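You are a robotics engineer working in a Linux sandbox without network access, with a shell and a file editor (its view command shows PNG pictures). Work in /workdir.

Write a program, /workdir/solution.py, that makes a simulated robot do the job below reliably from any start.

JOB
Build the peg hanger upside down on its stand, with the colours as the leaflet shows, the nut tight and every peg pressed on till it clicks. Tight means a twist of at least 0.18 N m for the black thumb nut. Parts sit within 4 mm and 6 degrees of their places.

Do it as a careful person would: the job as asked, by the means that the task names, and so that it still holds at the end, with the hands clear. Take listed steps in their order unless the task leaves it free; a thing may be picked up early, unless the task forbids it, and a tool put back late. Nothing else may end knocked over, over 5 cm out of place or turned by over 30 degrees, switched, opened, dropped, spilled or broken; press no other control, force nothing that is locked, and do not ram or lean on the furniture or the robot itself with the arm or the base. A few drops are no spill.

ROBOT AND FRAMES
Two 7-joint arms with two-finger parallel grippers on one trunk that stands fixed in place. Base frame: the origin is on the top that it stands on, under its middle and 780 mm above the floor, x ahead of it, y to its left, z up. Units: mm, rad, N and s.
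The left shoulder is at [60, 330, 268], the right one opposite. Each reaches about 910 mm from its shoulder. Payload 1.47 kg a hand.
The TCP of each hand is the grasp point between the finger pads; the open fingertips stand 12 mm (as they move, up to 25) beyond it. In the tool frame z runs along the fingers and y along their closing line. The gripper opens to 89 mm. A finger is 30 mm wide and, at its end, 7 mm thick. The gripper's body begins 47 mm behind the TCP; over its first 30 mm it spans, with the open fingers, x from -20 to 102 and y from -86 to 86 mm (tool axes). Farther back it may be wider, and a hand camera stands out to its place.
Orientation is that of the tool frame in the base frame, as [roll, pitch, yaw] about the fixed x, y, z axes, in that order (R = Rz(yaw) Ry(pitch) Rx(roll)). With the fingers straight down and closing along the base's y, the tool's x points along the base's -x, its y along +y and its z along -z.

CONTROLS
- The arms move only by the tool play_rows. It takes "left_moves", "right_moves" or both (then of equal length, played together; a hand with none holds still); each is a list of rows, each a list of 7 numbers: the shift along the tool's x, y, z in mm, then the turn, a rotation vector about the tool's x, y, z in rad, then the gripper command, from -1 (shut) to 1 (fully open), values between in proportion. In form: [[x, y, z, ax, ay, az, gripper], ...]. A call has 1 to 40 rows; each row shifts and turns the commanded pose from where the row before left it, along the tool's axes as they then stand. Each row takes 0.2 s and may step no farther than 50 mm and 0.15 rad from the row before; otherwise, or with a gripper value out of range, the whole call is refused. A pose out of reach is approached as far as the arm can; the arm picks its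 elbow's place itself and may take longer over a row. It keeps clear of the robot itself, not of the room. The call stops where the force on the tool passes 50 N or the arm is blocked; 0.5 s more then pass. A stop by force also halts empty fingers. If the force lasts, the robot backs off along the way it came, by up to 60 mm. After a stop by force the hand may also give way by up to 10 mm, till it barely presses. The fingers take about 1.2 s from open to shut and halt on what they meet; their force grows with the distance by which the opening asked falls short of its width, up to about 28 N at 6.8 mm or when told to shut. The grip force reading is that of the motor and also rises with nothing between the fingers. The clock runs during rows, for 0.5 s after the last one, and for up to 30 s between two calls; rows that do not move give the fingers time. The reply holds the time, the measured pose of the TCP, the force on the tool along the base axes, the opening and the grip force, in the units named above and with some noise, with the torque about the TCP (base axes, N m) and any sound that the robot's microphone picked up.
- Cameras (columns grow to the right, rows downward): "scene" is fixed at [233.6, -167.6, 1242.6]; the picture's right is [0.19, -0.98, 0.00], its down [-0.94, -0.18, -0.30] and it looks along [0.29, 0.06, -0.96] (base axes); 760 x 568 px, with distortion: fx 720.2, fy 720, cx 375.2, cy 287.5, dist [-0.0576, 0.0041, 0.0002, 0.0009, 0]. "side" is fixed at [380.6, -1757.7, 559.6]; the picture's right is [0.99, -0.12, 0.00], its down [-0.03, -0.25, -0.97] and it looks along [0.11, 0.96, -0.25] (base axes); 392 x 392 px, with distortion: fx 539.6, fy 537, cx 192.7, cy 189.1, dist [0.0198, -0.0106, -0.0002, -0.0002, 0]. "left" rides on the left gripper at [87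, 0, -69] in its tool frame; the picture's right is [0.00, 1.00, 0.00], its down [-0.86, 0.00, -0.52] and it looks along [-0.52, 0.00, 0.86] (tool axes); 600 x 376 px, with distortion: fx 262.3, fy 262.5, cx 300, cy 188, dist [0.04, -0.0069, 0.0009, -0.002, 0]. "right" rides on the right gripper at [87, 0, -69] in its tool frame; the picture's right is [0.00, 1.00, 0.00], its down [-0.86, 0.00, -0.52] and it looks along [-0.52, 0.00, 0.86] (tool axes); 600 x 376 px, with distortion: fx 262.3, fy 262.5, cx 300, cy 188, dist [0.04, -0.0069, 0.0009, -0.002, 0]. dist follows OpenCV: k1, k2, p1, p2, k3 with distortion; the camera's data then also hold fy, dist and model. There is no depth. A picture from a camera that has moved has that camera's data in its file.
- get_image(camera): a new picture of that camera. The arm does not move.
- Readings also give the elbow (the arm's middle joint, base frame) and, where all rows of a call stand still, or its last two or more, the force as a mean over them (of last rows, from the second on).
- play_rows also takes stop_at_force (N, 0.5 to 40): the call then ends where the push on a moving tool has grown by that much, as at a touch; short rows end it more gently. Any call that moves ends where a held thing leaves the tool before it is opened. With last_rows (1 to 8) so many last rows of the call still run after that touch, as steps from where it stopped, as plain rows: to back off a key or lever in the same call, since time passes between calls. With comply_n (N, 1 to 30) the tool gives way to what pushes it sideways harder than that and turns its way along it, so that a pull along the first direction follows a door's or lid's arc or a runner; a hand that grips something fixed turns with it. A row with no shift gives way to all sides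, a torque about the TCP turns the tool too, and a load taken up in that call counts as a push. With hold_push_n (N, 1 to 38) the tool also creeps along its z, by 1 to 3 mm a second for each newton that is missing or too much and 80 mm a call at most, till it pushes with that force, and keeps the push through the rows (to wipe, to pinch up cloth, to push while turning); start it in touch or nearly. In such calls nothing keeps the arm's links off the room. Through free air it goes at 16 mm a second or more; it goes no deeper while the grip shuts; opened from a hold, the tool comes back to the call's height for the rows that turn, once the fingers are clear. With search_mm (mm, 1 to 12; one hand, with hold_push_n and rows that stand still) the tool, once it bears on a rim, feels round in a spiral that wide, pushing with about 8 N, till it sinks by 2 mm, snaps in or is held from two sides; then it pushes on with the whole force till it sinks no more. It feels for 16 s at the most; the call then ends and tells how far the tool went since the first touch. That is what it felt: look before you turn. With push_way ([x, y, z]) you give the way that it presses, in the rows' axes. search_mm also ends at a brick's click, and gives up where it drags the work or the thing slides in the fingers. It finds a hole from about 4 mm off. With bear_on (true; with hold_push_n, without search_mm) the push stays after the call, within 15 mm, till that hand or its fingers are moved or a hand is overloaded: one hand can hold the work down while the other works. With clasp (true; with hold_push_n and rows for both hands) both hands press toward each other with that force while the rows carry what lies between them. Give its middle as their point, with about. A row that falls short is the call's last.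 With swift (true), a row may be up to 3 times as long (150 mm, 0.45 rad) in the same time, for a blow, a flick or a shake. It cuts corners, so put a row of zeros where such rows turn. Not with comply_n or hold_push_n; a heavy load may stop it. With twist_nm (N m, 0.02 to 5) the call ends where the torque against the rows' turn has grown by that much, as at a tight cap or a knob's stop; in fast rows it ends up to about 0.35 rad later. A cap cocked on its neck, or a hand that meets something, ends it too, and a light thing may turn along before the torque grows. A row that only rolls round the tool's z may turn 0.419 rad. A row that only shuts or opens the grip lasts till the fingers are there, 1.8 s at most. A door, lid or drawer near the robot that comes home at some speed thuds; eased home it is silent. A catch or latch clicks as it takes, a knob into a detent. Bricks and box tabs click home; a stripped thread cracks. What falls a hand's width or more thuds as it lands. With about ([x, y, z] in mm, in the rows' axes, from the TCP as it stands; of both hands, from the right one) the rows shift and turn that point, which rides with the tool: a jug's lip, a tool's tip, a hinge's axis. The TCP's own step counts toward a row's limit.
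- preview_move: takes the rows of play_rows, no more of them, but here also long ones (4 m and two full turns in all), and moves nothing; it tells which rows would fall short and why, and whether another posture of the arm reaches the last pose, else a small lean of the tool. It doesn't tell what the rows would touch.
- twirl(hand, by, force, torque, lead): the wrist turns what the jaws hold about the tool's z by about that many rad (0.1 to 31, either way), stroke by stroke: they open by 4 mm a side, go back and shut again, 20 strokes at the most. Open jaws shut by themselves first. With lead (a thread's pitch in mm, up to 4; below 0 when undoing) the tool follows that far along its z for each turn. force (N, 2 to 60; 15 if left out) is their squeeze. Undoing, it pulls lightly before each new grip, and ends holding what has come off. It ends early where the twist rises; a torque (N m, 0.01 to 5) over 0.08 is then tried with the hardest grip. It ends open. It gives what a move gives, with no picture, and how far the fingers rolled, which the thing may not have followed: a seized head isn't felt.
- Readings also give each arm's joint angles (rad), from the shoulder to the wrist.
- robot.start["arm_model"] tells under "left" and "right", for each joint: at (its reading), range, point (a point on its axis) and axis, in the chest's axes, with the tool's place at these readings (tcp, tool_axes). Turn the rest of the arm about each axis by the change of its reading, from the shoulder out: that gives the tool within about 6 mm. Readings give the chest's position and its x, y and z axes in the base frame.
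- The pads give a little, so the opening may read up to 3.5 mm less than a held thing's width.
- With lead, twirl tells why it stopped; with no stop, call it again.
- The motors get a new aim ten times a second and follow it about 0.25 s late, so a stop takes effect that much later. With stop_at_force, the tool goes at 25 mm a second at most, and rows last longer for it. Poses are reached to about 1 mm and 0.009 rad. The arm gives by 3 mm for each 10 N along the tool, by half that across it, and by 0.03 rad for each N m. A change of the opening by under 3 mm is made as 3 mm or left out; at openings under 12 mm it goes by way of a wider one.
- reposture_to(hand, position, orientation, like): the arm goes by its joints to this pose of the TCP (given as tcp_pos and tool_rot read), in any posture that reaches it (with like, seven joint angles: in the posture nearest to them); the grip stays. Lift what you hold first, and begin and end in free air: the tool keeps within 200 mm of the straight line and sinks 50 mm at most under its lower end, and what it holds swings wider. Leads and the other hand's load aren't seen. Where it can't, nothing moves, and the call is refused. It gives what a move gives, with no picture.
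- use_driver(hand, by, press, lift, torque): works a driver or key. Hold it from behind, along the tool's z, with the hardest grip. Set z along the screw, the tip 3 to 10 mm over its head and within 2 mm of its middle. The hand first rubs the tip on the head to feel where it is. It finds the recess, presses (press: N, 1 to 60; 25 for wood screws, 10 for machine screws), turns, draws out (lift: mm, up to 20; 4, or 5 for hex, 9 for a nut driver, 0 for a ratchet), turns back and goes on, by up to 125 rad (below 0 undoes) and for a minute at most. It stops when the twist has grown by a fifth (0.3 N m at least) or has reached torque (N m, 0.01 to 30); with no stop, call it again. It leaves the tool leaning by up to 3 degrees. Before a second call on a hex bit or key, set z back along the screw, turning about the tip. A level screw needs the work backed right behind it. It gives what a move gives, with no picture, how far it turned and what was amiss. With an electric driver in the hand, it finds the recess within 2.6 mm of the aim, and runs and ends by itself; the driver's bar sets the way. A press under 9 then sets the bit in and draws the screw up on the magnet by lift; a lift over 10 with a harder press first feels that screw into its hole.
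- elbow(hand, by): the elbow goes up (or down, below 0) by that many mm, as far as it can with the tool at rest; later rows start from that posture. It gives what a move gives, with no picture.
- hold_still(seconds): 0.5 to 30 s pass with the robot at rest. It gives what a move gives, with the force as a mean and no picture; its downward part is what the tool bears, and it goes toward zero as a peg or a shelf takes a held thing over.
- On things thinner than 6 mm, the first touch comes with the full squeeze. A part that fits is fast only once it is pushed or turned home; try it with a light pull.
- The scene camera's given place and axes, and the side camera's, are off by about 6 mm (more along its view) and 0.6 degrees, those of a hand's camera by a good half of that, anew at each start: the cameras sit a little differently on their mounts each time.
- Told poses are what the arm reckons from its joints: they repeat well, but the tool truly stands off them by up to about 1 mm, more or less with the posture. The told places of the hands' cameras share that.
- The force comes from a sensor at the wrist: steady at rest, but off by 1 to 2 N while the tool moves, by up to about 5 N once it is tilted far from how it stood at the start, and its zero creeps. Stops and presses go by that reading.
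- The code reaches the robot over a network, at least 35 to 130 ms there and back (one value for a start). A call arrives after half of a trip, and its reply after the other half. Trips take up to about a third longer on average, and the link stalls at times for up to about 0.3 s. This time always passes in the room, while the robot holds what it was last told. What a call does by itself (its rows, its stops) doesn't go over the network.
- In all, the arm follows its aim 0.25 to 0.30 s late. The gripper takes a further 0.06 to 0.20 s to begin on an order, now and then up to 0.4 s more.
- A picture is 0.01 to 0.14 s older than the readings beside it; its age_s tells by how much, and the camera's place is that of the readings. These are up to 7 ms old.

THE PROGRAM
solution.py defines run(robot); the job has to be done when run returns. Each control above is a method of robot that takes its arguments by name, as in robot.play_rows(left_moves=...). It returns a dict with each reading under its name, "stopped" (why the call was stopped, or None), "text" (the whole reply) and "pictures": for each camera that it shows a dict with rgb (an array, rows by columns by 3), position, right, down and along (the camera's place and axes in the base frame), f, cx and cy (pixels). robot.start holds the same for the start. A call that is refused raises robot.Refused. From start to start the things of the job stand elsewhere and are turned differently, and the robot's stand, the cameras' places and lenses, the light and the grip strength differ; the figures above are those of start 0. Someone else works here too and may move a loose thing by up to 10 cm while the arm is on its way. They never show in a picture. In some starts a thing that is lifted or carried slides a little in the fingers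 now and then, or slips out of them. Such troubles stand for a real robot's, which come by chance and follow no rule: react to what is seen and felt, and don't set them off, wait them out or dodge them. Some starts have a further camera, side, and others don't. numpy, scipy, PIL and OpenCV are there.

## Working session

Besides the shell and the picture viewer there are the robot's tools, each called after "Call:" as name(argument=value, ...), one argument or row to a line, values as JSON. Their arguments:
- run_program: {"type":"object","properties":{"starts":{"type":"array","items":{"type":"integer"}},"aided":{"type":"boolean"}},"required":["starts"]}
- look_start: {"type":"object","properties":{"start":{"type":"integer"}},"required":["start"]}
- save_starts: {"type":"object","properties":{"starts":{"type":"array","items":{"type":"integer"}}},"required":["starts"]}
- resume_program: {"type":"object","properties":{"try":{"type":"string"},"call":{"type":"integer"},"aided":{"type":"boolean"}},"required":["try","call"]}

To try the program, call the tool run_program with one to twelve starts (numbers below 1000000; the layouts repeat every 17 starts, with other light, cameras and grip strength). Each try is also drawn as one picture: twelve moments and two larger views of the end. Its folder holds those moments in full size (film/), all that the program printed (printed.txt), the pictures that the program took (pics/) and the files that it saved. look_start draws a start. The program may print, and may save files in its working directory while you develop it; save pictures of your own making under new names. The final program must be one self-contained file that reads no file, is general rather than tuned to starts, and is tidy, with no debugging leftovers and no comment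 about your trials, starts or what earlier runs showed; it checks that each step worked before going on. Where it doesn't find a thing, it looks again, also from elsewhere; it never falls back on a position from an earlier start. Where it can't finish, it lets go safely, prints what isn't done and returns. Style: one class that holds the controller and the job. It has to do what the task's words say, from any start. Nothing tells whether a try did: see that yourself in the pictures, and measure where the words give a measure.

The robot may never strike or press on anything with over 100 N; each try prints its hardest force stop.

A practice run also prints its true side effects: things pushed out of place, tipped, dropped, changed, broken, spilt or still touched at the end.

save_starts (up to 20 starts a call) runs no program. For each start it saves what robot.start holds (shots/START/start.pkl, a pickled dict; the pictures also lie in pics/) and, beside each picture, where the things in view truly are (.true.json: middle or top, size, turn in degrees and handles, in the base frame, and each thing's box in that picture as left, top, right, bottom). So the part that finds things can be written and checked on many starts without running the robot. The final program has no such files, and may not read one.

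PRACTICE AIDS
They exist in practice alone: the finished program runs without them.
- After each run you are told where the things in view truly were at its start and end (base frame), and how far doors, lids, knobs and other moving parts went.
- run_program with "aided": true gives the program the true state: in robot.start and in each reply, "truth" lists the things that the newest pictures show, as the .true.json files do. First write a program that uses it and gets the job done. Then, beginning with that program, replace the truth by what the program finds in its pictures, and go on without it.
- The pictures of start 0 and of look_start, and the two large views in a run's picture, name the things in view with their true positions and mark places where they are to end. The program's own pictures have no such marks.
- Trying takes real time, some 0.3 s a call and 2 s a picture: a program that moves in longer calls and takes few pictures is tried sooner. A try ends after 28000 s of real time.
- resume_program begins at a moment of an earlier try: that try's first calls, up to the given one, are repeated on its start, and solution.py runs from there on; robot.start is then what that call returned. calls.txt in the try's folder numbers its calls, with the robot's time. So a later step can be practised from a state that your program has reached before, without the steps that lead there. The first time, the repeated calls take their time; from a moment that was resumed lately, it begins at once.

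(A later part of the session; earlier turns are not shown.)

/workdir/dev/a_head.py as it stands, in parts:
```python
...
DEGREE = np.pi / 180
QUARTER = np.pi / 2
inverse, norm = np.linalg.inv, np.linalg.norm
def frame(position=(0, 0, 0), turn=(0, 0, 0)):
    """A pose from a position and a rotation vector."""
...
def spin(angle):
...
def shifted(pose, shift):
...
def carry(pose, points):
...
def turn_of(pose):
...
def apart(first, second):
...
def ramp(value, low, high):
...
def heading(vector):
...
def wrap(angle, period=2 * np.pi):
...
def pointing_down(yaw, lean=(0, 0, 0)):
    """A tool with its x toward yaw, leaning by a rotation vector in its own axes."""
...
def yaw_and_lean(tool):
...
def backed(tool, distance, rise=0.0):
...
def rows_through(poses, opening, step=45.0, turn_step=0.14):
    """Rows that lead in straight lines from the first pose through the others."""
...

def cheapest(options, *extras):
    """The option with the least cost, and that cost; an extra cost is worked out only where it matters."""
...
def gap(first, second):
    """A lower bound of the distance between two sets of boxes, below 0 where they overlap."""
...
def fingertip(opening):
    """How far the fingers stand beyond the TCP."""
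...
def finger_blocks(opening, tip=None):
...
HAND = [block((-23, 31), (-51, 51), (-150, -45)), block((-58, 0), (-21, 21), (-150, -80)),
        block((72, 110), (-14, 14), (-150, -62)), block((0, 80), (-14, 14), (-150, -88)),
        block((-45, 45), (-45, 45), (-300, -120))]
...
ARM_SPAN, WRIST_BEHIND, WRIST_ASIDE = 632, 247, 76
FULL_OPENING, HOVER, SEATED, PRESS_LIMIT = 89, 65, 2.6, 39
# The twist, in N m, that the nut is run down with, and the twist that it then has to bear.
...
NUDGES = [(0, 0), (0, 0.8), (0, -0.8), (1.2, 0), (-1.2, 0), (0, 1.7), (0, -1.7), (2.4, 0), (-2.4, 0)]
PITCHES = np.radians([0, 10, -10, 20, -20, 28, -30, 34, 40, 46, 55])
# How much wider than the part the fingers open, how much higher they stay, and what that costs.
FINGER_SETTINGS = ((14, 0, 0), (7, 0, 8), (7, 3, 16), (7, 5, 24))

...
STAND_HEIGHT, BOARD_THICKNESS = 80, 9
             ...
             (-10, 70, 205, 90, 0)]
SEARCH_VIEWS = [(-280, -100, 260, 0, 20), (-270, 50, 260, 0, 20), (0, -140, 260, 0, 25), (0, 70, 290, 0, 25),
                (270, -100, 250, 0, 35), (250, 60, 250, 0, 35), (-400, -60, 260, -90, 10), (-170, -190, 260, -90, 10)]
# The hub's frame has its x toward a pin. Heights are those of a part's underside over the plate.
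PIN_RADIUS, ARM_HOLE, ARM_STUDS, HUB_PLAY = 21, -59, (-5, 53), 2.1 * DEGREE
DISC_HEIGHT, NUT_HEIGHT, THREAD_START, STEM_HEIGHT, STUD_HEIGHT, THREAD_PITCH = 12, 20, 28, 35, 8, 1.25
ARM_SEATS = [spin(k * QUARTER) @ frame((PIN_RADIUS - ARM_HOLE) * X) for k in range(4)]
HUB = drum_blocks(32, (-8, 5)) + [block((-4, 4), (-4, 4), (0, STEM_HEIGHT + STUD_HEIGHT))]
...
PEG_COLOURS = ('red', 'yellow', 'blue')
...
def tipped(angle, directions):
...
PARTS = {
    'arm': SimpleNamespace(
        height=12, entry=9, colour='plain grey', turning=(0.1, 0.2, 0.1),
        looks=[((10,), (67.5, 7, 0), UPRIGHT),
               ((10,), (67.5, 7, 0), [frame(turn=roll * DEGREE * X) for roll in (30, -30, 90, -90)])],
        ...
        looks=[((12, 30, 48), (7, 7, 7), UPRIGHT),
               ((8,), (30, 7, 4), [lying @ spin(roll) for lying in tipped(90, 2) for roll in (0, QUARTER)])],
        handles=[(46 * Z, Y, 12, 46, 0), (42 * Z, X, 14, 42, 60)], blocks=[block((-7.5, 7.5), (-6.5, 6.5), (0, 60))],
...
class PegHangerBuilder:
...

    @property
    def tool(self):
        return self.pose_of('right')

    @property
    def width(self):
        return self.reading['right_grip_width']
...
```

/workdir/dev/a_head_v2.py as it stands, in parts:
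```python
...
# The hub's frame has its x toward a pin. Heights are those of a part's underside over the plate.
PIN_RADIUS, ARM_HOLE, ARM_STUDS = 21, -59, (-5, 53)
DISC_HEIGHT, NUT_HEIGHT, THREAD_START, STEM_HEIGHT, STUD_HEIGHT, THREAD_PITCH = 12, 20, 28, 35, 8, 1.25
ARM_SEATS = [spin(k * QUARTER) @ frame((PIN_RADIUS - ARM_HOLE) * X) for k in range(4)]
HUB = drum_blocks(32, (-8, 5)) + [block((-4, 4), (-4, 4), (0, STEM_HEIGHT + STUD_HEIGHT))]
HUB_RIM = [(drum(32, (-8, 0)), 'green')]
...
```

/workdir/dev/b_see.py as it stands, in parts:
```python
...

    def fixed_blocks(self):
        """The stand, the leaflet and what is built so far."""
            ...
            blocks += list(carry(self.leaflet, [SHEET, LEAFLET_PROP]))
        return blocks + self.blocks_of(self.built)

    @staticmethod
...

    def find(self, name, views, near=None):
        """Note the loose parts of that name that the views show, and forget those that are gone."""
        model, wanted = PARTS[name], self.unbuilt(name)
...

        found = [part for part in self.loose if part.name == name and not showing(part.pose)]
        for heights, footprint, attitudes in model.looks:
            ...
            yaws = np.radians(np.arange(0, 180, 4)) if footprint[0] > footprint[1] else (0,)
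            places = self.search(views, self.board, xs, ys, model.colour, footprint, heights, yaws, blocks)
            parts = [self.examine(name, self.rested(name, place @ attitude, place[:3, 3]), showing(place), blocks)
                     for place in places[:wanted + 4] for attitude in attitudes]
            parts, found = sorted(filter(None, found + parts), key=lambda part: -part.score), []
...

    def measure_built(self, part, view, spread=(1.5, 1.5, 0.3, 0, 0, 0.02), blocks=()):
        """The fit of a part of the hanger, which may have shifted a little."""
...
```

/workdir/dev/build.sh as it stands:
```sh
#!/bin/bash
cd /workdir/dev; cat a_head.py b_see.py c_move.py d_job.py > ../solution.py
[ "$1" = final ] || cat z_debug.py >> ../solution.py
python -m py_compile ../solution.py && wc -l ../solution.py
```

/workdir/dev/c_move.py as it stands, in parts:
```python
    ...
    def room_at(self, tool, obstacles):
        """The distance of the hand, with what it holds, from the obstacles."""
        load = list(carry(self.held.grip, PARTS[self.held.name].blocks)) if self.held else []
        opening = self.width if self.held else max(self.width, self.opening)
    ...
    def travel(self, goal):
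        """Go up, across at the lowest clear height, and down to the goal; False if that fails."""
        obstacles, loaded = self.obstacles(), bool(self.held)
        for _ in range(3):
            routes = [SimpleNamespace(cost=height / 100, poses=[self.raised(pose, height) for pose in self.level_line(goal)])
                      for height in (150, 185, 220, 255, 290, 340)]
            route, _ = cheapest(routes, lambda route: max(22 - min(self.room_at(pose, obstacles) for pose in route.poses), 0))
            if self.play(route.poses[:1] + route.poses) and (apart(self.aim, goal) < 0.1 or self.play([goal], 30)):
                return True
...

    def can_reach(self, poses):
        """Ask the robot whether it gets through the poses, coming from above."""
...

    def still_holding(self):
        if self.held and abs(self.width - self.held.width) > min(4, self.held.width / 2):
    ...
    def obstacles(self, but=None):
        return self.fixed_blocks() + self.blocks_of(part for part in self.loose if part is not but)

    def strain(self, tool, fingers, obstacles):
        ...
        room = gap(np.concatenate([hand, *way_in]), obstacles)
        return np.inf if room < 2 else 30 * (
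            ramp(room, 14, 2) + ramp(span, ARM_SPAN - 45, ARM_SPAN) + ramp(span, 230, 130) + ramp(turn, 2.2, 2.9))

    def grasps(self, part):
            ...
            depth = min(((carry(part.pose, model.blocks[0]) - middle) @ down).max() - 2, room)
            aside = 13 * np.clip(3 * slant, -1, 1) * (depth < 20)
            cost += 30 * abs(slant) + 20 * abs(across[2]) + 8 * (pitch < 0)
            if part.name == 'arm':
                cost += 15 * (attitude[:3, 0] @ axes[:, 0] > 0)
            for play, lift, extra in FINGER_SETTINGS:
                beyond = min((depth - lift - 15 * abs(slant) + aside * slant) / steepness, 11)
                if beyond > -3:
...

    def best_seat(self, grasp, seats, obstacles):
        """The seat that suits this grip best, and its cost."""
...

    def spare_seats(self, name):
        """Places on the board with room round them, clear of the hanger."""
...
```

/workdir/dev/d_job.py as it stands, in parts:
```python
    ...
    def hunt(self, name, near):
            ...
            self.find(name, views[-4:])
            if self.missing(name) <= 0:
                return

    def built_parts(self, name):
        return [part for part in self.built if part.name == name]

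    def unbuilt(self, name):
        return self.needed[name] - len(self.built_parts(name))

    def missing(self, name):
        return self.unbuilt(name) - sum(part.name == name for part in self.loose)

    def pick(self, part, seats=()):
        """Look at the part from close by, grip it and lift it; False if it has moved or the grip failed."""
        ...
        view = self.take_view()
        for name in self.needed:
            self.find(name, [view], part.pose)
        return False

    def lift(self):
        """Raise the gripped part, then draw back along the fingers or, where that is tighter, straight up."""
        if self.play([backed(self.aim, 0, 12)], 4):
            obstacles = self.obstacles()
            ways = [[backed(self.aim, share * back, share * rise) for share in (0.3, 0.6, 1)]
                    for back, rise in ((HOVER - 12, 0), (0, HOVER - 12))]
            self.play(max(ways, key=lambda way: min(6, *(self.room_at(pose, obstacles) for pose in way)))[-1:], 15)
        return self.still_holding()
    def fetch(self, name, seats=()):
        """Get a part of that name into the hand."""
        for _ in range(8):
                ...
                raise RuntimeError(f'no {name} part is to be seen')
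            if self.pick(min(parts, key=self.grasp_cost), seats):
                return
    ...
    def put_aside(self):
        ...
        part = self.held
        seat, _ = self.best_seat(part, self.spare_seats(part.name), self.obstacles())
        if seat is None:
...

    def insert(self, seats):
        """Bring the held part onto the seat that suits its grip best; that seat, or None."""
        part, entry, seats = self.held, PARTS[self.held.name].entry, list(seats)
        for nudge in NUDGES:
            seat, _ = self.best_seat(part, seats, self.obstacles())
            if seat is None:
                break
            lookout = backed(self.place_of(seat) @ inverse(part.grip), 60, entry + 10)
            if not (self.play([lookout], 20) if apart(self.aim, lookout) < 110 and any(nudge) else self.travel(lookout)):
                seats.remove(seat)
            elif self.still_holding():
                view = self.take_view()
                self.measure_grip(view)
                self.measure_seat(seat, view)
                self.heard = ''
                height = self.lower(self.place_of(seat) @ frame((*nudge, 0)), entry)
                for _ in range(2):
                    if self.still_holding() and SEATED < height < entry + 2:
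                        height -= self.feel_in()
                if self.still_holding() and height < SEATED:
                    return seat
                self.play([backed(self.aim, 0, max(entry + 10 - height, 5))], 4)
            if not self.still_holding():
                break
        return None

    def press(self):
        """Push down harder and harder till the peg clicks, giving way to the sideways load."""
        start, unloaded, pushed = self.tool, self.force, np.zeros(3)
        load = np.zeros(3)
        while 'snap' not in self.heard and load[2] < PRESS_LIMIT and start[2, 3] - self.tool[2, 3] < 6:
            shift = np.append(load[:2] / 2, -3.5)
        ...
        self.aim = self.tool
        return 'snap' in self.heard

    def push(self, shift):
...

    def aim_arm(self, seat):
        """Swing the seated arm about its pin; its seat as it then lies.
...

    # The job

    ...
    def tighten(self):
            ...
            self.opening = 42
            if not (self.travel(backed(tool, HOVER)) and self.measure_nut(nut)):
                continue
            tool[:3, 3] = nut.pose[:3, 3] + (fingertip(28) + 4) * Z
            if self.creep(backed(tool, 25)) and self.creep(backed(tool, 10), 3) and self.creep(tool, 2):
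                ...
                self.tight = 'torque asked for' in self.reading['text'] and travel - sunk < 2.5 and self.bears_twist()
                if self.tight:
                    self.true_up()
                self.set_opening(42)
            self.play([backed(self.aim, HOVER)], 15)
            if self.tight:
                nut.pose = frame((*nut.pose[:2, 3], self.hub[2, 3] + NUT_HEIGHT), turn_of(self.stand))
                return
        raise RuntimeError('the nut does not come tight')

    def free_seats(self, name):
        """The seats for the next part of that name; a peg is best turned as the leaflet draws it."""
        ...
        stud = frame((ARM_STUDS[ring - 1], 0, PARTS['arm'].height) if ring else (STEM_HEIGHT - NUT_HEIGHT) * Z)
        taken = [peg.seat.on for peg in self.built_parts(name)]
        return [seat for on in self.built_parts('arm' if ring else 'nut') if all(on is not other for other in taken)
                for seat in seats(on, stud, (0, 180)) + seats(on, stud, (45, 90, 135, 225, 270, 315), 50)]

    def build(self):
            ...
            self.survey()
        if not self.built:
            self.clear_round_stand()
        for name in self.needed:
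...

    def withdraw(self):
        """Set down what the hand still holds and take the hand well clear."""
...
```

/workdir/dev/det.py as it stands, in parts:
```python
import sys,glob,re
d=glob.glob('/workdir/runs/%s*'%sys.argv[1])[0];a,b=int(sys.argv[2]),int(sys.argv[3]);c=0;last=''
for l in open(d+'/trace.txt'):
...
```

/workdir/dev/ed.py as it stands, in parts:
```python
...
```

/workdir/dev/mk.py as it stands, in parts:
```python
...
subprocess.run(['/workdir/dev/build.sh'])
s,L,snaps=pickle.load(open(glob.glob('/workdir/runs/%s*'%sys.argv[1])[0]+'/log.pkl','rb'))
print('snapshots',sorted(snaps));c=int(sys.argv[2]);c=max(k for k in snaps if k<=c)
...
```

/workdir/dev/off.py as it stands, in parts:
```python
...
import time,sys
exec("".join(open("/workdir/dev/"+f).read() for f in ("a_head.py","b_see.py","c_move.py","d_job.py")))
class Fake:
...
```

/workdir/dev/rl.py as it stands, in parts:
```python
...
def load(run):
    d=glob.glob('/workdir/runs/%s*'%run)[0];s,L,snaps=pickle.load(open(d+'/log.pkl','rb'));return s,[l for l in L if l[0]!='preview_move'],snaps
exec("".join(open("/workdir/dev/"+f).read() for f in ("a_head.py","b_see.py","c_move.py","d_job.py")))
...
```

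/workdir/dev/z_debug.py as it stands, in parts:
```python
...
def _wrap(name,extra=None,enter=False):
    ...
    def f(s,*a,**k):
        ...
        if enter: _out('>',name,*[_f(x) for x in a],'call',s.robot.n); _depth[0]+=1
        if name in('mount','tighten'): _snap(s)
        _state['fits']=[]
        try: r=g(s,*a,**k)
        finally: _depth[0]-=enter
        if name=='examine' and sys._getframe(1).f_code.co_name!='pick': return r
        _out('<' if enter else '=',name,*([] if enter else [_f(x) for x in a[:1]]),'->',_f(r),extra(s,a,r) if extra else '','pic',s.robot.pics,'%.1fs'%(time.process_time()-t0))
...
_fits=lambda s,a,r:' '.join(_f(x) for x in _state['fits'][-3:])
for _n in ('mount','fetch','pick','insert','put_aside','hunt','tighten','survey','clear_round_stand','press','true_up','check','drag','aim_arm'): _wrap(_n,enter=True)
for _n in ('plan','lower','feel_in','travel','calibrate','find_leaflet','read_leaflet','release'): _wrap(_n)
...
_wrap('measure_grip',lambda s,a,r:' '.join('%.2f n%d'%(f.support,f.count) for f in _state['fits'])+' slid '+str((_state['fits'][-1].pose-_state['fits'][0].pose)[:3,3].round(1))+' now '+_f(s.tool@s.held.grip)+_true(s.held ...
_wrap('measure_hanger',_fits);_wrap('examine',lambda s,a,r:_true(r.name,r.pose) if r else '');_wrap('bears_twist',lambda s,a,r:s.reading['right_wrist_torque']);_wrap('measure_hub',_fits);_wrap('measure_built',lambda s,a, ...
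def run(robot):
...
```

View /workdir/start0/pics/000_scene.png

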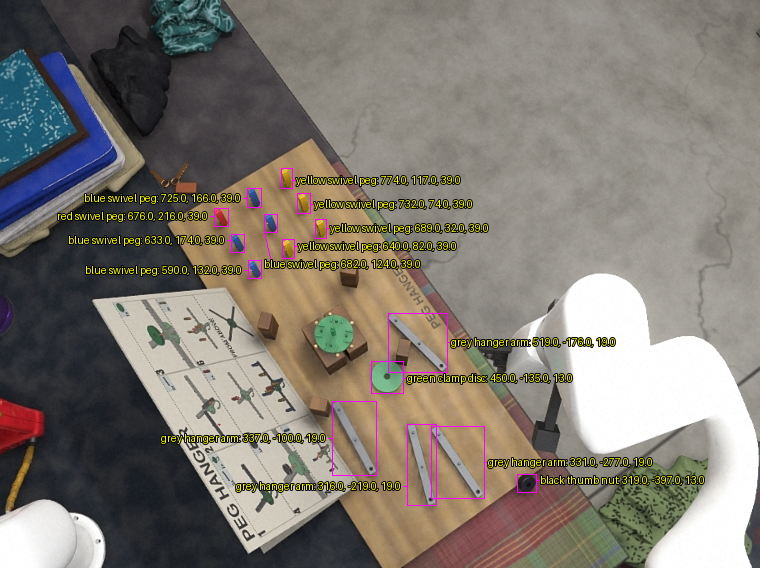

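```bash
cd /workdir/dev; cat > fixglob.py <<'E'
import glob
def folder(run):
    g=glob.glob('/workdir/runs/%s'%run) or sorted(glob.glob('/workdir/runs/%s*'%run))
    return g[0]
E
sed -i "s#d=glob.glob('/workdir/runs/%s\*'%run)\[0\]#from fixglob import folder;d=folder(run)#" rl.py
sed -i "s#d=glob.glob('/workdir/runs/%s\*'%sys.argv\[1\])\[0\]#from fixglob import folder;d=folder(sys.argv[1])#" det.py
sed -i "s#pickle.load(open(glob.glob('/workdir/runs/%s\*'%sys.argv\[1\])\[0\]+#pickle.load(open(__import__('fixglob').folder(sys.argv[1])+#" mk.py
for r in 019_start7 019_start8 021_start1 021_start14 021_start4; do echo $r; grep -A1 -m1 "> true_up" ../runs/$r/trace.txt | tail -1 | cut -c1-120; grep -A3 -m1 "> true_up" ../runs/$r/trace.txt | grep hanger | cut -c1-140;  grep "= calibrate" -B1 ../runs/$r/trace.txt | cut -c1-170 | head -1; done
cat > t6.py <<'E'
from rl import *
R=Run('021_start6');b=R.state(32)
nut=[p for p in b.loose if p.name=='nut'][0];print(nut.pose[:3,3],inverse(b.board)@nut.pose)
for p in b.loose:
    if apart(p.pose,nut.pose)<170: print(p.name,carry(inverse(b.board),p.pose[:3,3]),heading((inverse(b.board)@p.pose)[:,0])/DEGREE)
ob=b.obstacles(but=nut);o=[]
for g in b.grasps(nut):
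    t=nut.pose@inverse(g.grip);f=finger_blocks(g.opening,fingertip(g.width));hand=carry(t,HAND+f)
    y,l=yaw_and_lean(t)
    way=[carry(backed(t,HOVER,r),HAND+f) for r in (0,50)]
    o.append((min(gap(hand,ob),gap(np.concatenate(way),ob)),gap(hand,ob),y/DEGREE,l[1]/DEGREE,g.opening,g.cost,b.wrist_turn(t),[round(gap(hand[i:i+1],ob),0) for i in range(15)]))
for x in sorted(o,reverse=True)[:8]: print(np.round(x[:7],1),np.array(x[7]))
E
python t6.py
```

```text
019_start7
  = measure_hanger [.] -> True fit(P(489.8 -36.8 89.1 y89.7 t0.0) 0.77 n274) pic 58 0.1s
  = measure_hanger [.] -> True fit(P(489.8 -36.8 89.1 y89.7 t0.0) 0.77 n274) pic 58 0.1s
  = measure_hanger [.] -> True fit(P(490.7 -36.6 89.1 y91.7 t0.0) 0.79 n280) pic 59 0.1s
 = measure_hub [11] -> True fit(P(490.6 -37.3 89.1 y89.7 t0.0) 0.85 n712) fit(P(490.7 -37.4 89.1 y89.6 t0.0) 0.83 n1302) pic 12 0.3s
019_start8
  = measure_hanger [.] -> True fit(P(488.8 -39.2 88.9 y88.4 t0.0) 0.74 n270) pic 43 0.1s
  = measure_hanger [.] -> True fit(P(488.8 -39.2 88.9 y88.4 t0.0) 0.74 n270) pic 43 0.1s
  = measure_hanger [.] -> True fit(P(489.7 -38.6 88.9 y90.9 t0.0) 0.75 n272) pic 44 0.1s
 = measure_hub [11] -> True fit(P(490.4 -38.0 88.9 y89.7 t0.0) 0.88 n721) fit(P(490.5 -38.1 88.9 y89.8 t0.0) 0.84 n1273) pic 12 0.3s
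021_start1
  = measure_hanger [.] -> True fit(P(490.3 -39.4 90.5 y91.5 t0.0) 0.51 n185) pic 43 0.1s
  = measure_hanger [.] -> True fit(P(490.3 -39.4 90.5 y91.5 t0.0) 0.51 n185) pic 43 0.1s
  = measure_hanger [.] -> True fit(P(490.4 -38.9 90.5 y91.4 t0.0) 0.49 n179) pic 44 0.1s
 = measure_hub [11] -> True fit(P(491.3 -37.6 90.5 y89.7 t0.0) 0.86 n756) fit(P(491.3 -37.7 90.5 y89.7 t0.0) 0.83 n1361) pic 12 0.3s
021_start14
  = measure_hanger [.] -> True fit(P(493.0 -40.8 89.8 y90.9 t0.0) 0.61 n215) pic 42 0.1s
  = measure_hanger [.] -> True fit(P(493.0 -40.8 89.8 y90.9 t0.0) 0.61 n215) pic 42 0.1s
  = measure_hanger [.] -> True fit(P(492.8 -39.9 89.8 y93.3 t0.0) 0.60 n209) pic 43 0.1s
 = measure_hub [11] -> True fit(P(491.2 -37.4 89.8 y89.8 t0.0) 0.85 n703) fit(P(491.2 -37.5 89.8 y90.0 t0.0) 0.81 n1233) pic 12 0.4s
021_start4
  = measure_hanger [.] -> True fit(P(487.8 -36.1 89.4 y90.0 t0.0) 0.68 n254) pic 43 0.1s
  = measure_hanger [.] -> True fit(P(487.8 -36.1 89.4 y90.0 t0.0) 0.68 n254) pic 43 0.1s
  = measure_hanger [.] -> True fit(P(488.9 -35.5 89.4 y91.2 t0.0) 0.69 n256) pic 44 0.1s
 = measure_hub [11] -> True fit(P(490.3 -37.7 89.4 y89.7 t0.0) 0.85 n726) fit(P(490.4 -37.8 89.4 y89.7 t0.0) 0.83 n1329) pic 12 0.4s
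[415.56 -51.89   8.44] [[  1.    -0.     0.   -64.4 ]
 [  0.     1.     0.    42.18]
 [ -0.    -0.     1.    -0.02]
 [  0.     0.     0.     1.  ]]
arm [-188.85  -56.83   -0.15] 178.6562923711292
nut [-64.4   42.18  -0.02] 5.412106377631119e-13
[  1.6   1.6 179.7   0.   35.   16.   -2.5] [ 2. 14. 19. 38. 27. 19. 19. 19. 24. 24.  4.  4.  4. 10. 10.]
[  1.6   1.6 179.7   0.   35.   24.   -2.5] [ 2. 14. 19. 40. 28. 19. 19. 19. 24. 24.  4.  4.  4. 10. 10.]
[ -0.1  -0.1 179.7   0.   42.    0.   -2.5] [-0. 14. 19. 35. 27. 23. 23. 23. 24. 24.  6.  6.  6. 11. 11.]
[ -0.1  -0.1 179.7   0.   35.    8.   -2.5] [-0. 14. 19. 35. 27. 19. 19. 19. 24. 24.  4.  4.  4. 10. 10.]
[ -0.3  -0.3 -15.3   0.   42.    0.    0.9] [-0. 27.  3. 16. 23. -0. -0. -0.  5.  5. 18. 18. 18. 23. 23.]
[ -0.3  -0.3 164.7  -0.   42.    0.   -2.2] [-0. 10.  8. 35. 23. 18. 18. 18. 23. 23. -0. -0. -0.  5.  5.]
[  -0.6   -0.6 -165.3   10.    35.    29.2   -2.7] [ 2. -1. 28. 35. 21. 24. 20. 16. 21. 21.  6.  6.  7. 10. 10.]
[  -0.6   -0.6 -165.3   10.    35.    21.2   -2.7] [ 0. -1. 26. 35. 19. 24. 20. 16. 21. 21.  6.  6.  7. 10. 10.]
```

```bash
cd /workdir/dev; python det.py 021_start14 392 430 '.' | grep -v "travel\|preview" | cut -c1-190 | head -60
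```

```text
393 93 play_ t852 [659.4, 95.7, 150.8] F [-0.4, -0.7, -0.6] w 26.9 j7 0.13
394 94 play_ t853 [659.6, 95.8, 125.9] F [-0.4, -0.6, -0.5] w 26.9 j7 0.15
394 examine -> blueP(682.4 123.5 9.3 y45.2)s1.06 TRUE [682.0, 124.0, 39.0] y45.0 t0 d[-0.4  0.5 -0.3]
396 96 play_ t854 [659.6, 100.8, 116.6] F [-0.2, -0.6, -0.4] w 26.9 j7 0.28
397 97 play_ t857 [671.1, 112.4, 83.4] F [-0.4, -0.6, -0.5] w 26.9 j7 0.28
398 98 play_ t859 [678.0, 119.6, 67.6] F [-0.3, -0.8, -0.3] w 26.9 j7 0.26
399 99 play_ t860 [678.0, 119.6, 67.6] F [-0.3, -0.7, -0.2] w 12.1 j7 0.26
401 01 play_ t862 [678.0, 119.4, 79.0] F [-0.4, -0.5, -0.8] w 12.1 j7 0.26
402 02 play_ t864 [660.0, 101.3, 125.4] F [-0.3, -0.6, -0.5] w 0.0 j7 0.28 stopped in row 5 (right hand): the held thing left the tool; the commanded pose is now the measured one
402 pick -> False 
402 hunt blue T(660.0 101.3 125.4 y45.0 p28 r0) call 402
403 03 play_ t866 [611.0, 55.6, 209.9] F [-0.4, -0.3, -0.8] w 88.7 j7 0.23
403 find blue -> None blueP(724.7 166.0 9.3 y43.7)s1.06 TRUE [725.0, 166.0, 39.0] y44.0 t0 d[ 0.3 -0.  -0.3] blueP(633.2 173.1 9.3 y47.1)s1.06 TRUE [633.0, 173.0, 39.0] y45.0 t0 d[-0.2 -0.1 
405 05 play_ t870 [603.1, 159.9, 153.7] F [-0.1, -0.8, -0.8] w 88.7 j7 0.55
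405 find blue -> None blueP(633.0 173.5 9.2 y46.5)s1.02 TRUE [633.0, 173.0, 39.0] y45.0 t0 d[-0.  -0.5 -0.2] blueP(724.4 166.0 9.2 y44.5)s1.00 TRUE [725.0, 166.0, 39.0] y44.0 t0 d[ 0.6  0.  
405 hunt -> None 
405 pick blueP(679.3 76.9 16.8 y-118.1 t90.0)s0.83 [24] call 406
405 plan blueP(679.3 76.9 16.8 y-118.1 t90.0)s0.83 -> grasp(c5 o26 P(-21.8 -0.0 43.0 y180.0 t100.0)) 
407 07 play_ t875 [632.3, 48.3, 150.0] F [-0.5, -0.5, -0.2] w 25.7 j7 0.38
408 08 play_ t876 [632.1, 48.5, 102.8] F [-0.4, -0.4, -0.2] w 25.7 j7 0.41
408 examine -> blueP(673.7 74.3 16.8 y-49.6 t90.0)s0.80 TRUE [648.0, 58.0, 15.0] y-57.0 t91 d[-0.5 -0.  -1.8]
408 pick -> False 
408 pick blueP(673.7 74.3 16.8 y-49.6 t90.0)s0.83 [24] call 409
408 plan blueP(673.7 74.3 16.8 y-49.6 t90.0)s0.83 -> grasp(c5 o26 P(-21.8 0.0 43.0 y180.0 t100.0)) 
410 10 play_ t878 [627.2, 45.2, 150.8] F [-0.4, -0.4, -0.2] w 25.7 j7 0.36
411 11 play_ t879 [627.4, 45.8, 102.4] F [-0.4, -0.4, 0.0] w 25.7 j7 0.39
411 examine -> blueP(673.6 74.5 16.8 y-43.3 t90.0)s0.83 TRUE [648.0, 58.0, 15.0] y-57.0 t91 d[-0.4 -0.3 -1.8]
413 13 play_ t881 [629.5, 45.3, 92.8] F [-0.4, -0.5, 0.0] w 25.7 j7 0.39
414 14 play_ t883 [634.6, 50.1, 56.8] F [-0.5, -0.6, 0.0] w 25.7 j7 0.41
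415 15 play_ t886 [637.6, 51.0, 39.3] F [-0.4, -0.6, -0.2] w 25.7 j7 0.41
416 16 play_ t887 [637.6, 51.0, 39.3] F [-0.5, -0.7, -0.1] w 14.5 j7 0.41
418 18 play_ t889 [637.7, 51.0, 51.7] F [-0.5, -0.6, -0.2] w 14.5 j7 0.40
419 19 play_ t890 [629.7, 45.7, 103.6] F [-0.2, -0.5, -0.2] w 14.5 j7 0.39
419 pick -> True 
419 fetch -> None 
419 insert [24] call 419
420 20 play_ t896 [486.0, -250.7, 221.7] F [0.0, -0.6, -0.9] w 14.5 j7 0.74
421 21 play_ t898 [485.8, -250.3, 173.9] F [0.0, -0.9, -1.0] w 14.5 j7 0.68
421 grip . -> None 0.48 n28 0.66 n38 slid [ 0.5  0.3 -8.2] now P(486.7 -227.9 130.9 y87.2 t0.2)TRUE [487.0, -226.0, 162.0] y175.0 t1 d[0.2 1.9 1.1]
421 hanger [.] -> False fit(P(493.0 -38.0 89.8 y92.6) 0.28 n44)
421 built -> False fit(P(491.5 -116.3 89.7 y-93.1) 0.32 n6)TRUE [489.0, -118.0, 99.0] y-91.0 t0 d[-3.2 -1.7 -0.8]
423 23 play_ t901 [488.7, -191.5, 167.6] F [-0.1, -1.0, -0.8] w 14.5 j7 0.64
424 24 play_ t902 [489.1, -191.7, 160.8] F [0.0, -0.7, -0.6] w 14.5 j7 0.62
425 25 play_ t904 [488.8, -192.7, 157.5] F [0.0, -0.9, -0.7] w 14.5 j7 0.63
426 26 play_ t905 [488.1, -191.9, 154.2] F [-0.2, -0.6, -0.9] w 14.5 j7 0.61
427 27 play_ t907 [488.3, -191.4, 150.9] F [-0.2, -0.6, 0.1] w 14.5 j7 0.61 stopped in row 6 (right hand): touch
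427 lower P(489.7 -169.2 101.8 y87.3) -> 6.16  [488.3, -191.4, 150.9] F [-0.2, -0.6, 0.1] F0[-0.2, -0.6, -0.9]
428 28 play_ t911 [486.9, -193.7, 144.0] F [0.1, -1.0, 0.5] w 14.5 j7 0.60 the right tool went since the first touch: [-1.5, -2.3, -6.7] | stopped in row 3 (right hand): it sank and bears ag
428 feel_in -> 6.90 
428 insert -> seatP(489.7 -169.2 101.8 y87.3) 
428 press call 428
429 29 play_ t912 [487.2, -194.0, 143.5] F [-1.8, -3.1, 10.6] w 14.5 j7 0.59
430 30 play_ t914 [487.1, -194.6, 142.5] F [-1.4, -2.9, 16.1] w 14.5 j7 0.59 heard: snap
```

```bash
cd /workdir/dev; for f in a_head b_see c_move d_job; do cp $f.py ${f}_v3.py; done; rm -f *_v1.py *_v2.py
cat > e1.py <<'E'
from ed import *
A,B,C,D='a_head.py','b_see.py','c_move.py','d_job.py'
sub(A,'''def cheapest(''','''def without(things, thing):
    return [other for other in things if other is not thing]


def cheapest(''')
sub(A,'''# How much wider than the part the fingers open, how much higher they stay, and what that costs.
FINGER_SETTINGS = ((14, 0, 0), (7, 0, 8), (7, 3, 16), (7, 5, 24))''',
'''# How much wider than the part the fingers open, how much higher and farther aside they stay, and what that costs.
FINGER_SETTINGS = ((14, 0, 0, 0), (7, 0, 0, 8), (7, 3, 0, 16), (7, 5, 0, 24), (7, 2, 7, 28), (7, 2, -7, 28))''')
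sub(A,'''SEARCH_VIEWS = [''','''HANGER_VIEWS = [(0, -110, 280, -90, 0), (110, -10, 280, 0, 0)]
SEARCH_VIEWS = [''')
sub(A,'''               ((8,), (30, 7, 4), [lying @ spin(roll) for lying in tipped(90, 2) for roll in (0, QUARTER)])],''',
'''               ((8,), (30, 7, 4), [lying @ spin(QUARTER) for lying in tipped(90, 2)])],''')
sub(A,'''PIN_RADIUS, ARM_HOLE, ARM_STUDS, HUB_PLAY = 21, -59, (-5, 53), 2.1 * DEGREE
''','''PIN_RADIUS, ARM_HOLE, ARM_STUDS = 21, -59, (-5, 53)
# How far the hub can turn either way in the stand, and how far an arm may point off its aim.
HUB_PLAY, SKEW_LIMIT = 2.1 * DEGREE, 0.9 * DEGREE
''')

sub(B,'''    def find(self, name, views, near=None):
        """Note the loose parts of that name that the views show, and forget those that are gone."""''',
'''    def find(self, name, views, near=None, rise=0):
        """Note the loose parts of that name that lie so high over the board, and forget those that are gone."""''')
sub(B,'''            places = self.search(views, self.board, xs, ys, model.colour, footprint, heights, yaws, blocks)
            parts = [self.examine(name, self.rested(name, place @ attitude, place[:3, 3]), showing(place), blocks)
                     for place in places[:wanted + 4] for attitude in attitudes]''',
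'''            places = self.search(views, shifted(self.board, rise * Z), xs, ys, model.colour, footprint, heights, yaws,
                                 blocks)
            parts = [self.examine(name, shifted(self.rested(name, place @ attitude, place[:3, 3]), rise * Z),
                                  showing(place), blocks) for place in places[:wanted + 4] for attitude in attitudes]''')
sub(B,'''        found = [part for part in self.loose if part.name == name and not showing(part.pose)]''',
'''        found = [part for part in self.loose if part.name == name and (rise or not showing(part.pose))]''')
between(B,'    def measure_built(',None,'''    def fit_built(self, part, views, spread, reaches):
        """The fit of a part of the hanger; None if it is not seen near its last pose."""
        blocks = self.blocks_of(without(self.built, part)) + list(carry(self.hub, HUB[-1:])) + self.load_blocks()
        fit = self.align(views, PARTS[part.name].fine, part.pose, spread, reaches, blocks)
        return fit if fit.support > 0.5 and fit.count > 14 else None

    def measure_built(self, part, views, spread=(1.5, 1.5, 0.3, 0, 0, 0.02), reaches=(6, 4, 3, 2, 2)):
        """Follow a part of the hanger, which may have shifted a little, with the pegs that it bears."""
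        fit = self.fit_built(part, views, spread, reaches)
        if fit:
            part.pose = fit.pose
            for peg in self.pegs_on(part):
                peg.pose = self.place_of(peg.seat)
        return bool(fit)

    def measure_hanger(self, views):
        """Once the nut is tight the hanger is one body, which can turn and shift a little in the stand."""
        outlines = [(carry(inverse(self.hub) @ arm.pose, shape), colour)
                    for arm in self.built_parts('arm') for shape, colour in PARTS['arm'].fine]
        blocks = self.blocks_of(part for part in self.built if part.name != 'arm')
        fit = self.align(views, outlines, self.hub, (1.5, 1.5, 0, 0, 0, 0.04), (12, 8, 4, 2), blocks)
        if fit.support > 0.4:
            change, self.hub = fit.pose @ inverse(self.hub), fit.pose
            for part in self.built:
                part.pose = change @ part.pose

    def measure_seat(self, seat, view):
        return self.measure_built(seat.on, [view]) if seat.on else self.measure_hub([view], self.load_blocks())

    def sits(self, part, views):
        """Whether a part is seen to lie level with its hole over its seat."""
        place, hole = self.place_of(part.seat), ARM_HOLE * X * (part.name == 'arm')
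        if part.seat.on:
            part.pose = place
        part.pose = frame((*part.pose[:2, 3], place[2, 3]), heading(part.pose[:, 0]) * Z)
        fit = self.fit_built(part, views, (3, 3, 2, 0.01, 0.03, 0.05), (10, 7, 5, 3, 2, 2))
        if fit is None:
            return False
        corners = PARTS[part.name].blocks[0]
        height = abs(carry(fit.pose, corners) - carry(place, corners))[:, 2].max()
        if height > 3.5 or norm((carry(fit.pose, hole) - carry(place, hole))[:2]) > 4:
            part.pose = fit.pose
            return False
        part.pose = frame((*fit.pose[:2, 3], place[2, 3]), heading(fit.pose[:, 0]) * Z)
        self.measure_built(part, views, reaches=(3, 2))
        return True
''')

sub(C,'''        load = list(carry(self.held.grip, PARTS[self.held.name].blocks)) if self.held else []''','''        load = list(carry(self.held.grip, PARTS[self.held.name].blocks)) if self.held else []''')
sub(C,'''            routes = [SimpleNamespace(cost=height / 100, poses=[self.raised(pose, height) for pose in self.level_line(goal)])
                      for height in (150, 185, 220, 255, 290, 340)]
            route, _ = cheapest(routes, lambda route: max(22 - min(self.room_at(pose, obstacles) for pose in route.poses), 0))
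''','''            line = self.level_line(goal)
            routes = [SimpleNamespace(cost=height / 100, poses=[self.raised(pose, height) for pose in line])
                      for height in (150, 185, 220, 255, 290, 340)]
            route, _ = cheapest(routes, tightness)
''')
sub(C,'''        obstacles, loaded = self.obstacles(), bool(self.held)
''','''        obstacles, loaded = self.obstacles(), bool(self.held)

        def tightness(route):
            return max(22 - min(self.room_at(pose, obstacles) for pose in route.poses), 0)

''')
between(C,'    def can_reach(','    def still_holding','''    def reach_cost(self, *poses):
        """Ask the robot whether it gets through the poses, coming from above; infinite if not."""
        line = [self.raised(pose, 185) for pose in self.level_line(poses[0])]
        rows = rows_through([self.aim, *line[:-1:4], line[-1], *poses], self.opening, 1000, 1.0)
        return np.inf if 'fall short' in self.robot.preview_move(right_moves=rows)['text'] else 0

''')
sub(C,'''        return self.fixed_blocks() + self.blocks_of(part for part in self.loose if part is not but)''',
'''        return self.fixed_blocks(but) + self.blocks_of(without(self.loose, but))''')
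sub(B,'''    def fixed_blocks(self):''','''    def fixed_blocks(self, but=None):''')
sub(B,'''        return blocks + self.blocks_of(self.built)
''','''        return blocks + self.blocks_of(without(self.built, but))
''')
sub(C,'''        return np.inf if room < 2 else 30 * (
            ramp(room, 14, 2) +''','''        return np.inf if room < 0.5 else 60 * ramp(room, 3, 0.5) + 30 * (
            ramp(room, 14, 2) +''')
sub(C,'''            aside = 13 * np.clip(3 * slant, -1, 1) * (depth < 20)
''','')
sub(C,'''            for play, lift, extra in FINGER_SETTINGS:
''','''            for play, lift, offset, extra in FINGER_SETTINGS:
                aside = np.clip(39 * slant * (depth < 20) + offset, -13, 13)
''')
between(C,'    def best_seat(','    def spare_seats','''    def best_seat(self, grasp, seats, obstacles, entry=None):
        """The seat that suits this grip best, and its cost; with the entry's height, the reach is asked too."""
        fingers = finger_blocks(grasp.width + 12, fingertip(grasp.width))

        def tool_at(seat):
            return shifted(self.place_of(seat), 1.5 * Z) @ inverse(grasp.grip)

        def reach_cost(seat):
            return 0 if entry is None else self.reach_cost(backed(tool_at(seat), LOOKOUT, entry + 10), tool_at(seat))

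        return cheapest(seats, lambda seat: self.strain(tool_at(seat), fingers, obstacles), reach_cost)

    def plan(self, part, seats=()):
        """The best grasp that the arm can reach and that, if seats are given, fits one of them."""
        obstacles = self.obstacles(but=part)

        def reach_cost(grasp):
            tool = part.pose @ inverse(grasp.grip)
            return self.reach_cost(backed(tool, HOVER), tool)

        return cheapest(list(self.grasps(part)), lambda grasp: self.grasp_strain(part, grasp, obstacles),
                        lambda grasp: self.best_seat(grasp, seats, obstacles)[1] if seats else 0, reach_cost)[0]

''')
sub(A,'FULL_OPENING, HOVER, SEATED, PRESS_LIMIT = 89, 65, 2.6, 39','FULL_OPENING, HOVER, LOOKOUT, SEATED, PRESS_LIMIT = 89, 65, 60, 2.6, 39')

sub(D,'''            if self.missing(name) <= 0:
                return

    def built_parts''','''            if self.missing(name) <= 0:
                return
        views = [self.view_from(*place) for place in HANGER_VIEWS]
        for rise in (STAND_HEIGHT + 4, STAND_HEIGHT + DISC_HEIGHT, STAND_HEIGHT + NUT_HEIGHT):
            self.find(name, views, self.stand, rise)

    def pegs_on(self, part):
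        return [peg for peg in self.built if peg.seat.on is part]

    def built_parts''')
between(D,'    def pick(','    def lift(','''    def close_on(self, part, grasp):
        """Come down and shut the fingers on a part; where that fails, rise again."""
        tool = part.pose @ inverse(grasp.grip)
        if self.creep(backed(tool, HOVER - 10)) and self.creep(backed(tool, 18)) and self.creep(tool, 3):
            self.set_opening(0)
            if abs(self.width - grasp.width) < 4:
                error = inverse(self.tool) @ tool
                part.grip, part.width = frame(error[:3, 3] * (1, 0, 1), turn_of(error) * Y) @ grasp.grip, self.width
                self.held = part
                return True
            self.set_opening(grasp.opening)
        self.failed_grasps.append(tool)
        self.play([backed(tool, HOVER)], 15)
        return False

    def hover(self, part, grasp):
        tool, self.opening = part.pose @ inverse(grasp.grip), grasp.opening
        if self.travel(backed(tool, HOVER)):
            return True
        self.failed_grasps.append(tool)
        return False

    def pick(self, part, seats=()):
        """Look at the part from close by, grip it and lift it; False if it has moved or the grip failed."""
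        grasp = self.plan(part, seats) or (seats and self.plan(part))
        if not grasp:
            self.loose = without(self.loose, part)
        if not (grasp and self.hover(part, grasp)):
            return False
        view, obstacles = self.take_view(), self.obstacles(but=part)
        seen = self.examine(part.name, part.pose, [view], obstacles)
        if seen is None:
            self.loose = without(self.loose, part)
            self.find(part.name, [view], part.pose)
            return False
        if min(abs(pose[2, :3]).max() for pose in (part.pose, seen.pose)) < np.cos(5 * DEGREE):
            seen = self.examine(part.name, part.pose, [view, *part.views[:3]], obstacles) or seen
        moved, part.pose, part.views = self.misfit(part.name, part.pose, seen.pose), seen.pose, seen.views
        if moved > 6 or self.grasp_strain(part, grasp, obstacles) == np.inf:
            return False
        if self.close_on(part, grasp):
            self.loose = without(self.loose, part)
            part.seen_grip = self.fit_in_hand(self.take_view(), part.grip, 2, (8, 5, 3, 2)).pose
            return self.lift()
        view = self.take_view()
        for name in self.needed:
            self.find(name, [view], part.pose)
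        return False

''')
sub(D,'''        """Get a part of that name into the hand."""''','''        """Get a part of that name into the hand, first of all one that lies astray on the hanger."""''')
sub(D,'''            if self.pick(min(parts, key=self.grasp_cost), seats):''','''            astray = [part for part in parts if part.pose[2, 3] > self.stand[2, 3] - 20]
            if self.pick(min(astray or parts, key=self.grasp_cost), seats):''')
sub(D,'''self.spare_seats(part.name), self.obstacles())''','''self.spare_seats(part.name), self.obstacles(), 0)''')
between(D,'    def insert(','    def press(','''    def insert(self, seats):
        """Bring the held part onto the seat that suits its grip best; that seat, or None."""
        part, entry = self.held, PARTS[self.held.name].entry
        for nudge in NUDGES:
            seat, _ = self.best_seat(part, seats, self.obstacles(), entry)
            if seat is None:
                break
            lookout = backed(self.place_of(seat) @ inverse(part.grip), LOOKOUT, entry + 10)
            near = any(nudge) and apart(self.aim, lookout) < 110
            if not (self.play([lookout], 20) if near else self.travel(lookout)):
                seats = without(seats, seat)
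            elif self.still_holding():
                view = self.take_view()
                self.measure_grip(view)
                self.measure_seat(seat, view)
                self.heard = ''
                height = self.lower(self.place_of(seat) @ frame((*nudge, 0)), entry)
                for _ in range(2):
                    if self.still_holding() and SEATED < height < entry + 2 and not self.clicked:
                        height -= self.feel_in()
                if self.still_holding() and (height < SEATED or self.clicked):
                    return seat
                self.play([backed(self.aim, 0, max(entry + 10 - height, 5))], 4)
            if not self.still_holding():
                break
        return None

''')
sub(D,"""while 'snap' not in self.heard and load""","""while not self.clicked and load""")
sub(D,"""        return 'snap' in self.heard
""","""        return self.clicked
""")
sub(A,'''    @property
    def board(self):''','''    @property
    def clicked(self):
        return 'snap' in self.heard

    @property
    def board(self):''')
between(D,'    def aim_arm(','    # The job','''    def press_from_above(self, peg):
        """Press on the top of a peg with shut fingers, where the grip on its sides has not made it click."""
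        top = carry(peg.pose, (PARTS[peg.name].height + fingertip(0)) * Z)
        tool, self.opening = shifted(pointing_down(self.bearing(peg.pose)), top), 0
        if self.travel(backed(tool, 25)):
            self.creep(backed(tool, -6), 2, 3)
            self.press()
            self.play([backed(self.aim, 25)], 10)
        return self.clicked

    def skew(self, pose):
        """How far an arm points off its aim. Tightening turns the hub to the end of its play, but not the arms."""
        return wrap(heading(pose[:, 0]) - heading(self.stand[:, 0]) - QUARTER / 2, QUARTER) + HUB_PLAY * (not self.tight)

    def swing(self, pivot, angle):
        """Turn what the hand holds about an upright axis."""
        self.creep(frame(pivot) @ spin(angle) @ frame(-pivot) @ self.tool, 1, 10)

    def aim_arm(self):
        """Swing the loose arm in the hand about its pin."""
        pose = self.tool @ self.held.grip
        self.swing(carry(pose, ARM_HOLE * X), -self.skew(pose))

    def inspect(self):
        """Look at the hanger from two sides and measure it anew; the parts that are not seen on their seats."""
        views = [self.view_from(*place) for place in HANGER_VIEWS]
        if self.tight:
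            self.measure_hanger(views)
        else:
            self.measure_hub(views)
        return [part for part in self.built if not self.sits(part, views)]

    def mount(self, name):
        """Fetch a part, put it on a free seat and see that it sits there."""
        for _ in range(6):
            seats = self.free_seats(name)
            self.fetch(name, seats)
            seat = self.insert(seats)
            if seat is None:
                if self.held:
                    self.put_aside()
                continue
            if name == 'arm':
                self.aim_arm()
            clicked = name in PEG_COLOURS and self.press()
            part = self.release()
            part.seat = seat
            self.built.append(part)
            if all(part is not other for other in self.inspect()) or clicked:
                part.fast = name not in PEG_COLOURS or clicked or self.press_from_above(part)
                return
            self.loose.append(self.built.pop())
        raise RuntimeError(f'the {name} part does not go onto its seat')

''')
sub(D,'''self.measure_nut(nut)):
                continue
''','''
                    self.measure_built(nut, [self.take_view()], (1.5, 1.5, 1, 0, 0, 0))):
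                continue
''')
sub(D,'''backed(tool, HOVER)) and 
''','''backed(tool, HOVER)) and
''')
sub(D,'''                if self.tight:
                    self.true_up()
''','')
sub(D,'''                nut.pose = frame((*nut.pose[:2, 3], self.hub[2, 3] + NUT_HEIGHT), turn_of(self.stand))
                return
''','''                nut.seat.offset = frame(NUT_HEIGHT * Z, -QUARTER / 2 * Z)
                nut.pose = self.place_of(nut.seat)
                self.inspect()
                return
''')
sub(D,'''    def free_seats(''','''    def straighten(self):
        """Swing the arms, the worst first, till all point the right way; False if one keeps pointing off.

        A clamped arm takes the hanger along. It is led by its outer peg to the end of the hub's play,
        where it lines up with the hub, and from there back to the middle.
        """
        for _ in range(8):
            arm = max(self.built_parts('arm'), key=lambda arm: abs(self.skew(arm.pose)))
            skew, handle = self.skew(arm.pose), [arm, *self.pegs_on(arm)][-1]
            if abs(skew) < SKEW_LIMIT:
                return True
            grasp = self.plan(handle)
            if grasp and self.hover(handle, grasp) and self.close_on(handle, grasp):
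                if self.tight:
                    for angle in (-skew - np.sign(skew) * HUB_PLAY, np.sign(skew) * HUB_PLAY):
                        self.swing(self.hub[:3, 3], angle)
                else:
                    self.aim_arm()
                self.release()
                if self.tight:
                    arm.pose = self.hub @ spin(-skew) @ inverse(self.hub) @ arm.pose
            self.inspect()
        return False

    def free_seats(''')
sub(D,'''        taken = [peg.seat.on for peg in self.built_parts(name)]
        return [seat for on in self.built_parts('arm' if ring else 'nut') if all(on is not other for other in taken)
''','''        return [seat for on in self.built_parts('arm' if ring else 'nut')
                if all(peg.name != name for peg in self.pegs_on(on))
''')
between(D,'''        if not self.built:
            self.clear_round_stand()''','    def withdraw','''        for name in self.needed:
            while self.unbuilt(name):
                if name == 'arm':
                    self.clear_round_stand()
                self.mount(name)
            if name == 'nut' and not self.tight:
                self.straighten()
                self.tighten()
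        self.straighten()

''')
E
python e1.py
python - <<'E'
from ed import *
Z='z_debug.py'
sub(Z,"'true_up','check','drag','aim_arm')","'straighten','inspect','press_from_above')")
sub(Z,"if name in('mount','tighten'): _snap(s)","if name in('mount','tighten','straighten'): _snap(s)")
sub(Z,"_wrap('sits')","_wrap('sits',lambda s,a,r:_f(_state['last'][0])+_true(a[0].name,a[0].pose));_wrap('swing',lambda s,a,r:'%.2f'%(a[1]/DEGREE))")
sub(Z,"        if name=='examine' and","        if name=='measure_built' and sys._getframe(1).f_code.co_name=='sits': return r\n        if name=='inspect': _out('  skews',np.round([s.skew(a.pose)/DEGREE for a in s.built_parts('arm')],1),'hub',np.round((inverse(s.stand)@s.hub)[:2,3],1),'TRUE',sorted((round(t['yaw']/90+3)%4,int(wrap(t['yaw'],90))) for t in s.robot.truth if 'hanger arm' in t['name'] and 95<t['centre'][2]<101),[t['yaw']-45 for t in s.robot.truth if 'hub' in t['name']])\n        if name=='examine' and")
sub(Z,"        _state['fits']=[]\n","        if name!='measure_built' or sys._getframe(1).f_code.co_name!='sits': _state['last']=_state['fits']=[]\n")
E
cat > p_play.py <<'E'
def probe(b):
    def show(tag):
        b.take_view()
        _out(tag,'TRUE',sorted((round(t['yaw']/90+3)%4,int(wrap(t['yaw'],90))) for t in b.robot.truth if 'hanger arm' in t['name']),[(t['yaw'],t['centre']) for t in b.robot.truth if 'hub' in t['name']],'skew %.2f'%(b.skew(b.tool@b.held.grip)/DEGREE),b.force,b.reading['right_wrist_torque'])
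    b.inspect(); b.tighten()
    for p in [(-100,-50,280,-150,0),(-30,0,290,0,30)]: b.view_from(*p)
    arm=b.built_parts('arm')[1]; arm=max(b.built_parts('arm'),key=lambda a:-a.pose[1,3])
    g=b.plan(arm); b.hover(arm,g); b.close_on(arm,g); show('grip')
    c=b.hub[:3,3]
    for d in [0.5]*14+[-0.5]*18+[0.5]*6:
        b.play([frame(c)@spin(d*DEGREE)@frame(-c)@b.aim]); show('step')
    b.release(); b.inspect()
E
python mk.py 019_start8 182 p_play.py
```

```text
1395 ../solution.py
snapshots [28, 50, 72, 94, 116, 145, 182, 211, 268, 294, 320, 347, 376, 404, 432, 460]
resume at call 188
```

```bash
cd /workdir/dev; python - <<'E'
from ed import *
sub('d_job.py','''                if self.tight:
                    arm.pose = self.hub @ spin(-skew) @ inverse(self.hub) @ arm.pose
''','')
import pickle
s,L,sn=pickle.load(open('/workdir/runs/019_start8/log.pkl','rb'));d=pickle.loads(sn[182]);print({k:type(v).__name__ for k,v in d.items()}); print([ (p.name,list(vars(p))) for p in d['built']][-1])
E
grep -n "^#\?18[0-9]\|^ *18[0-9]" ../runs/019_start8/calls.txt | head -12 | cut -c1-100
```

```text
{'reading': 'dict', 'aim': 'ndarray', 'opening': 'float', 'shoulder': 'ndarray', 'camera_in_tool': 'ndarray', 'mount_error': 'ndarray', 'wood': 'dict', 'stand': 'ndarray', 'hub': 'ndarray', 'leaflet': 'ndarray', 'held': 'NoneType', 'loose': 'list', 'built': 'list', 'failed_grasps': 'list', 'needed': 'dict', 'tight': 'bool', 'heard': 'str'}
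('nut', ['name', 'pose', 'score', 'views', 'grip', 'width', 'seen_grip', 'seat'])
180:180 310.2 s play_rows
181:181 311.4 s play_rows
182:182 312.8 s play_rows
183:183 314.1 s play_rows
184:184 318.6 s play_rows
185:185 319.6 s play_rows
186:186 321.4 s play_rows
187:187 322.7 s play_rows
188:188 322.8 s get_image
189:189 326.8 s play_rows
```

```bash
cd /workdir/dev; python mk.py 019_start8 182 p_play.py
```

```text
1393 ../solution.py
snapshots [28, 50, 72, 94, 116, 145, 182, 211, 268, 294, 320, 347, 376, 404, 432, 460]
resume at call 188
```

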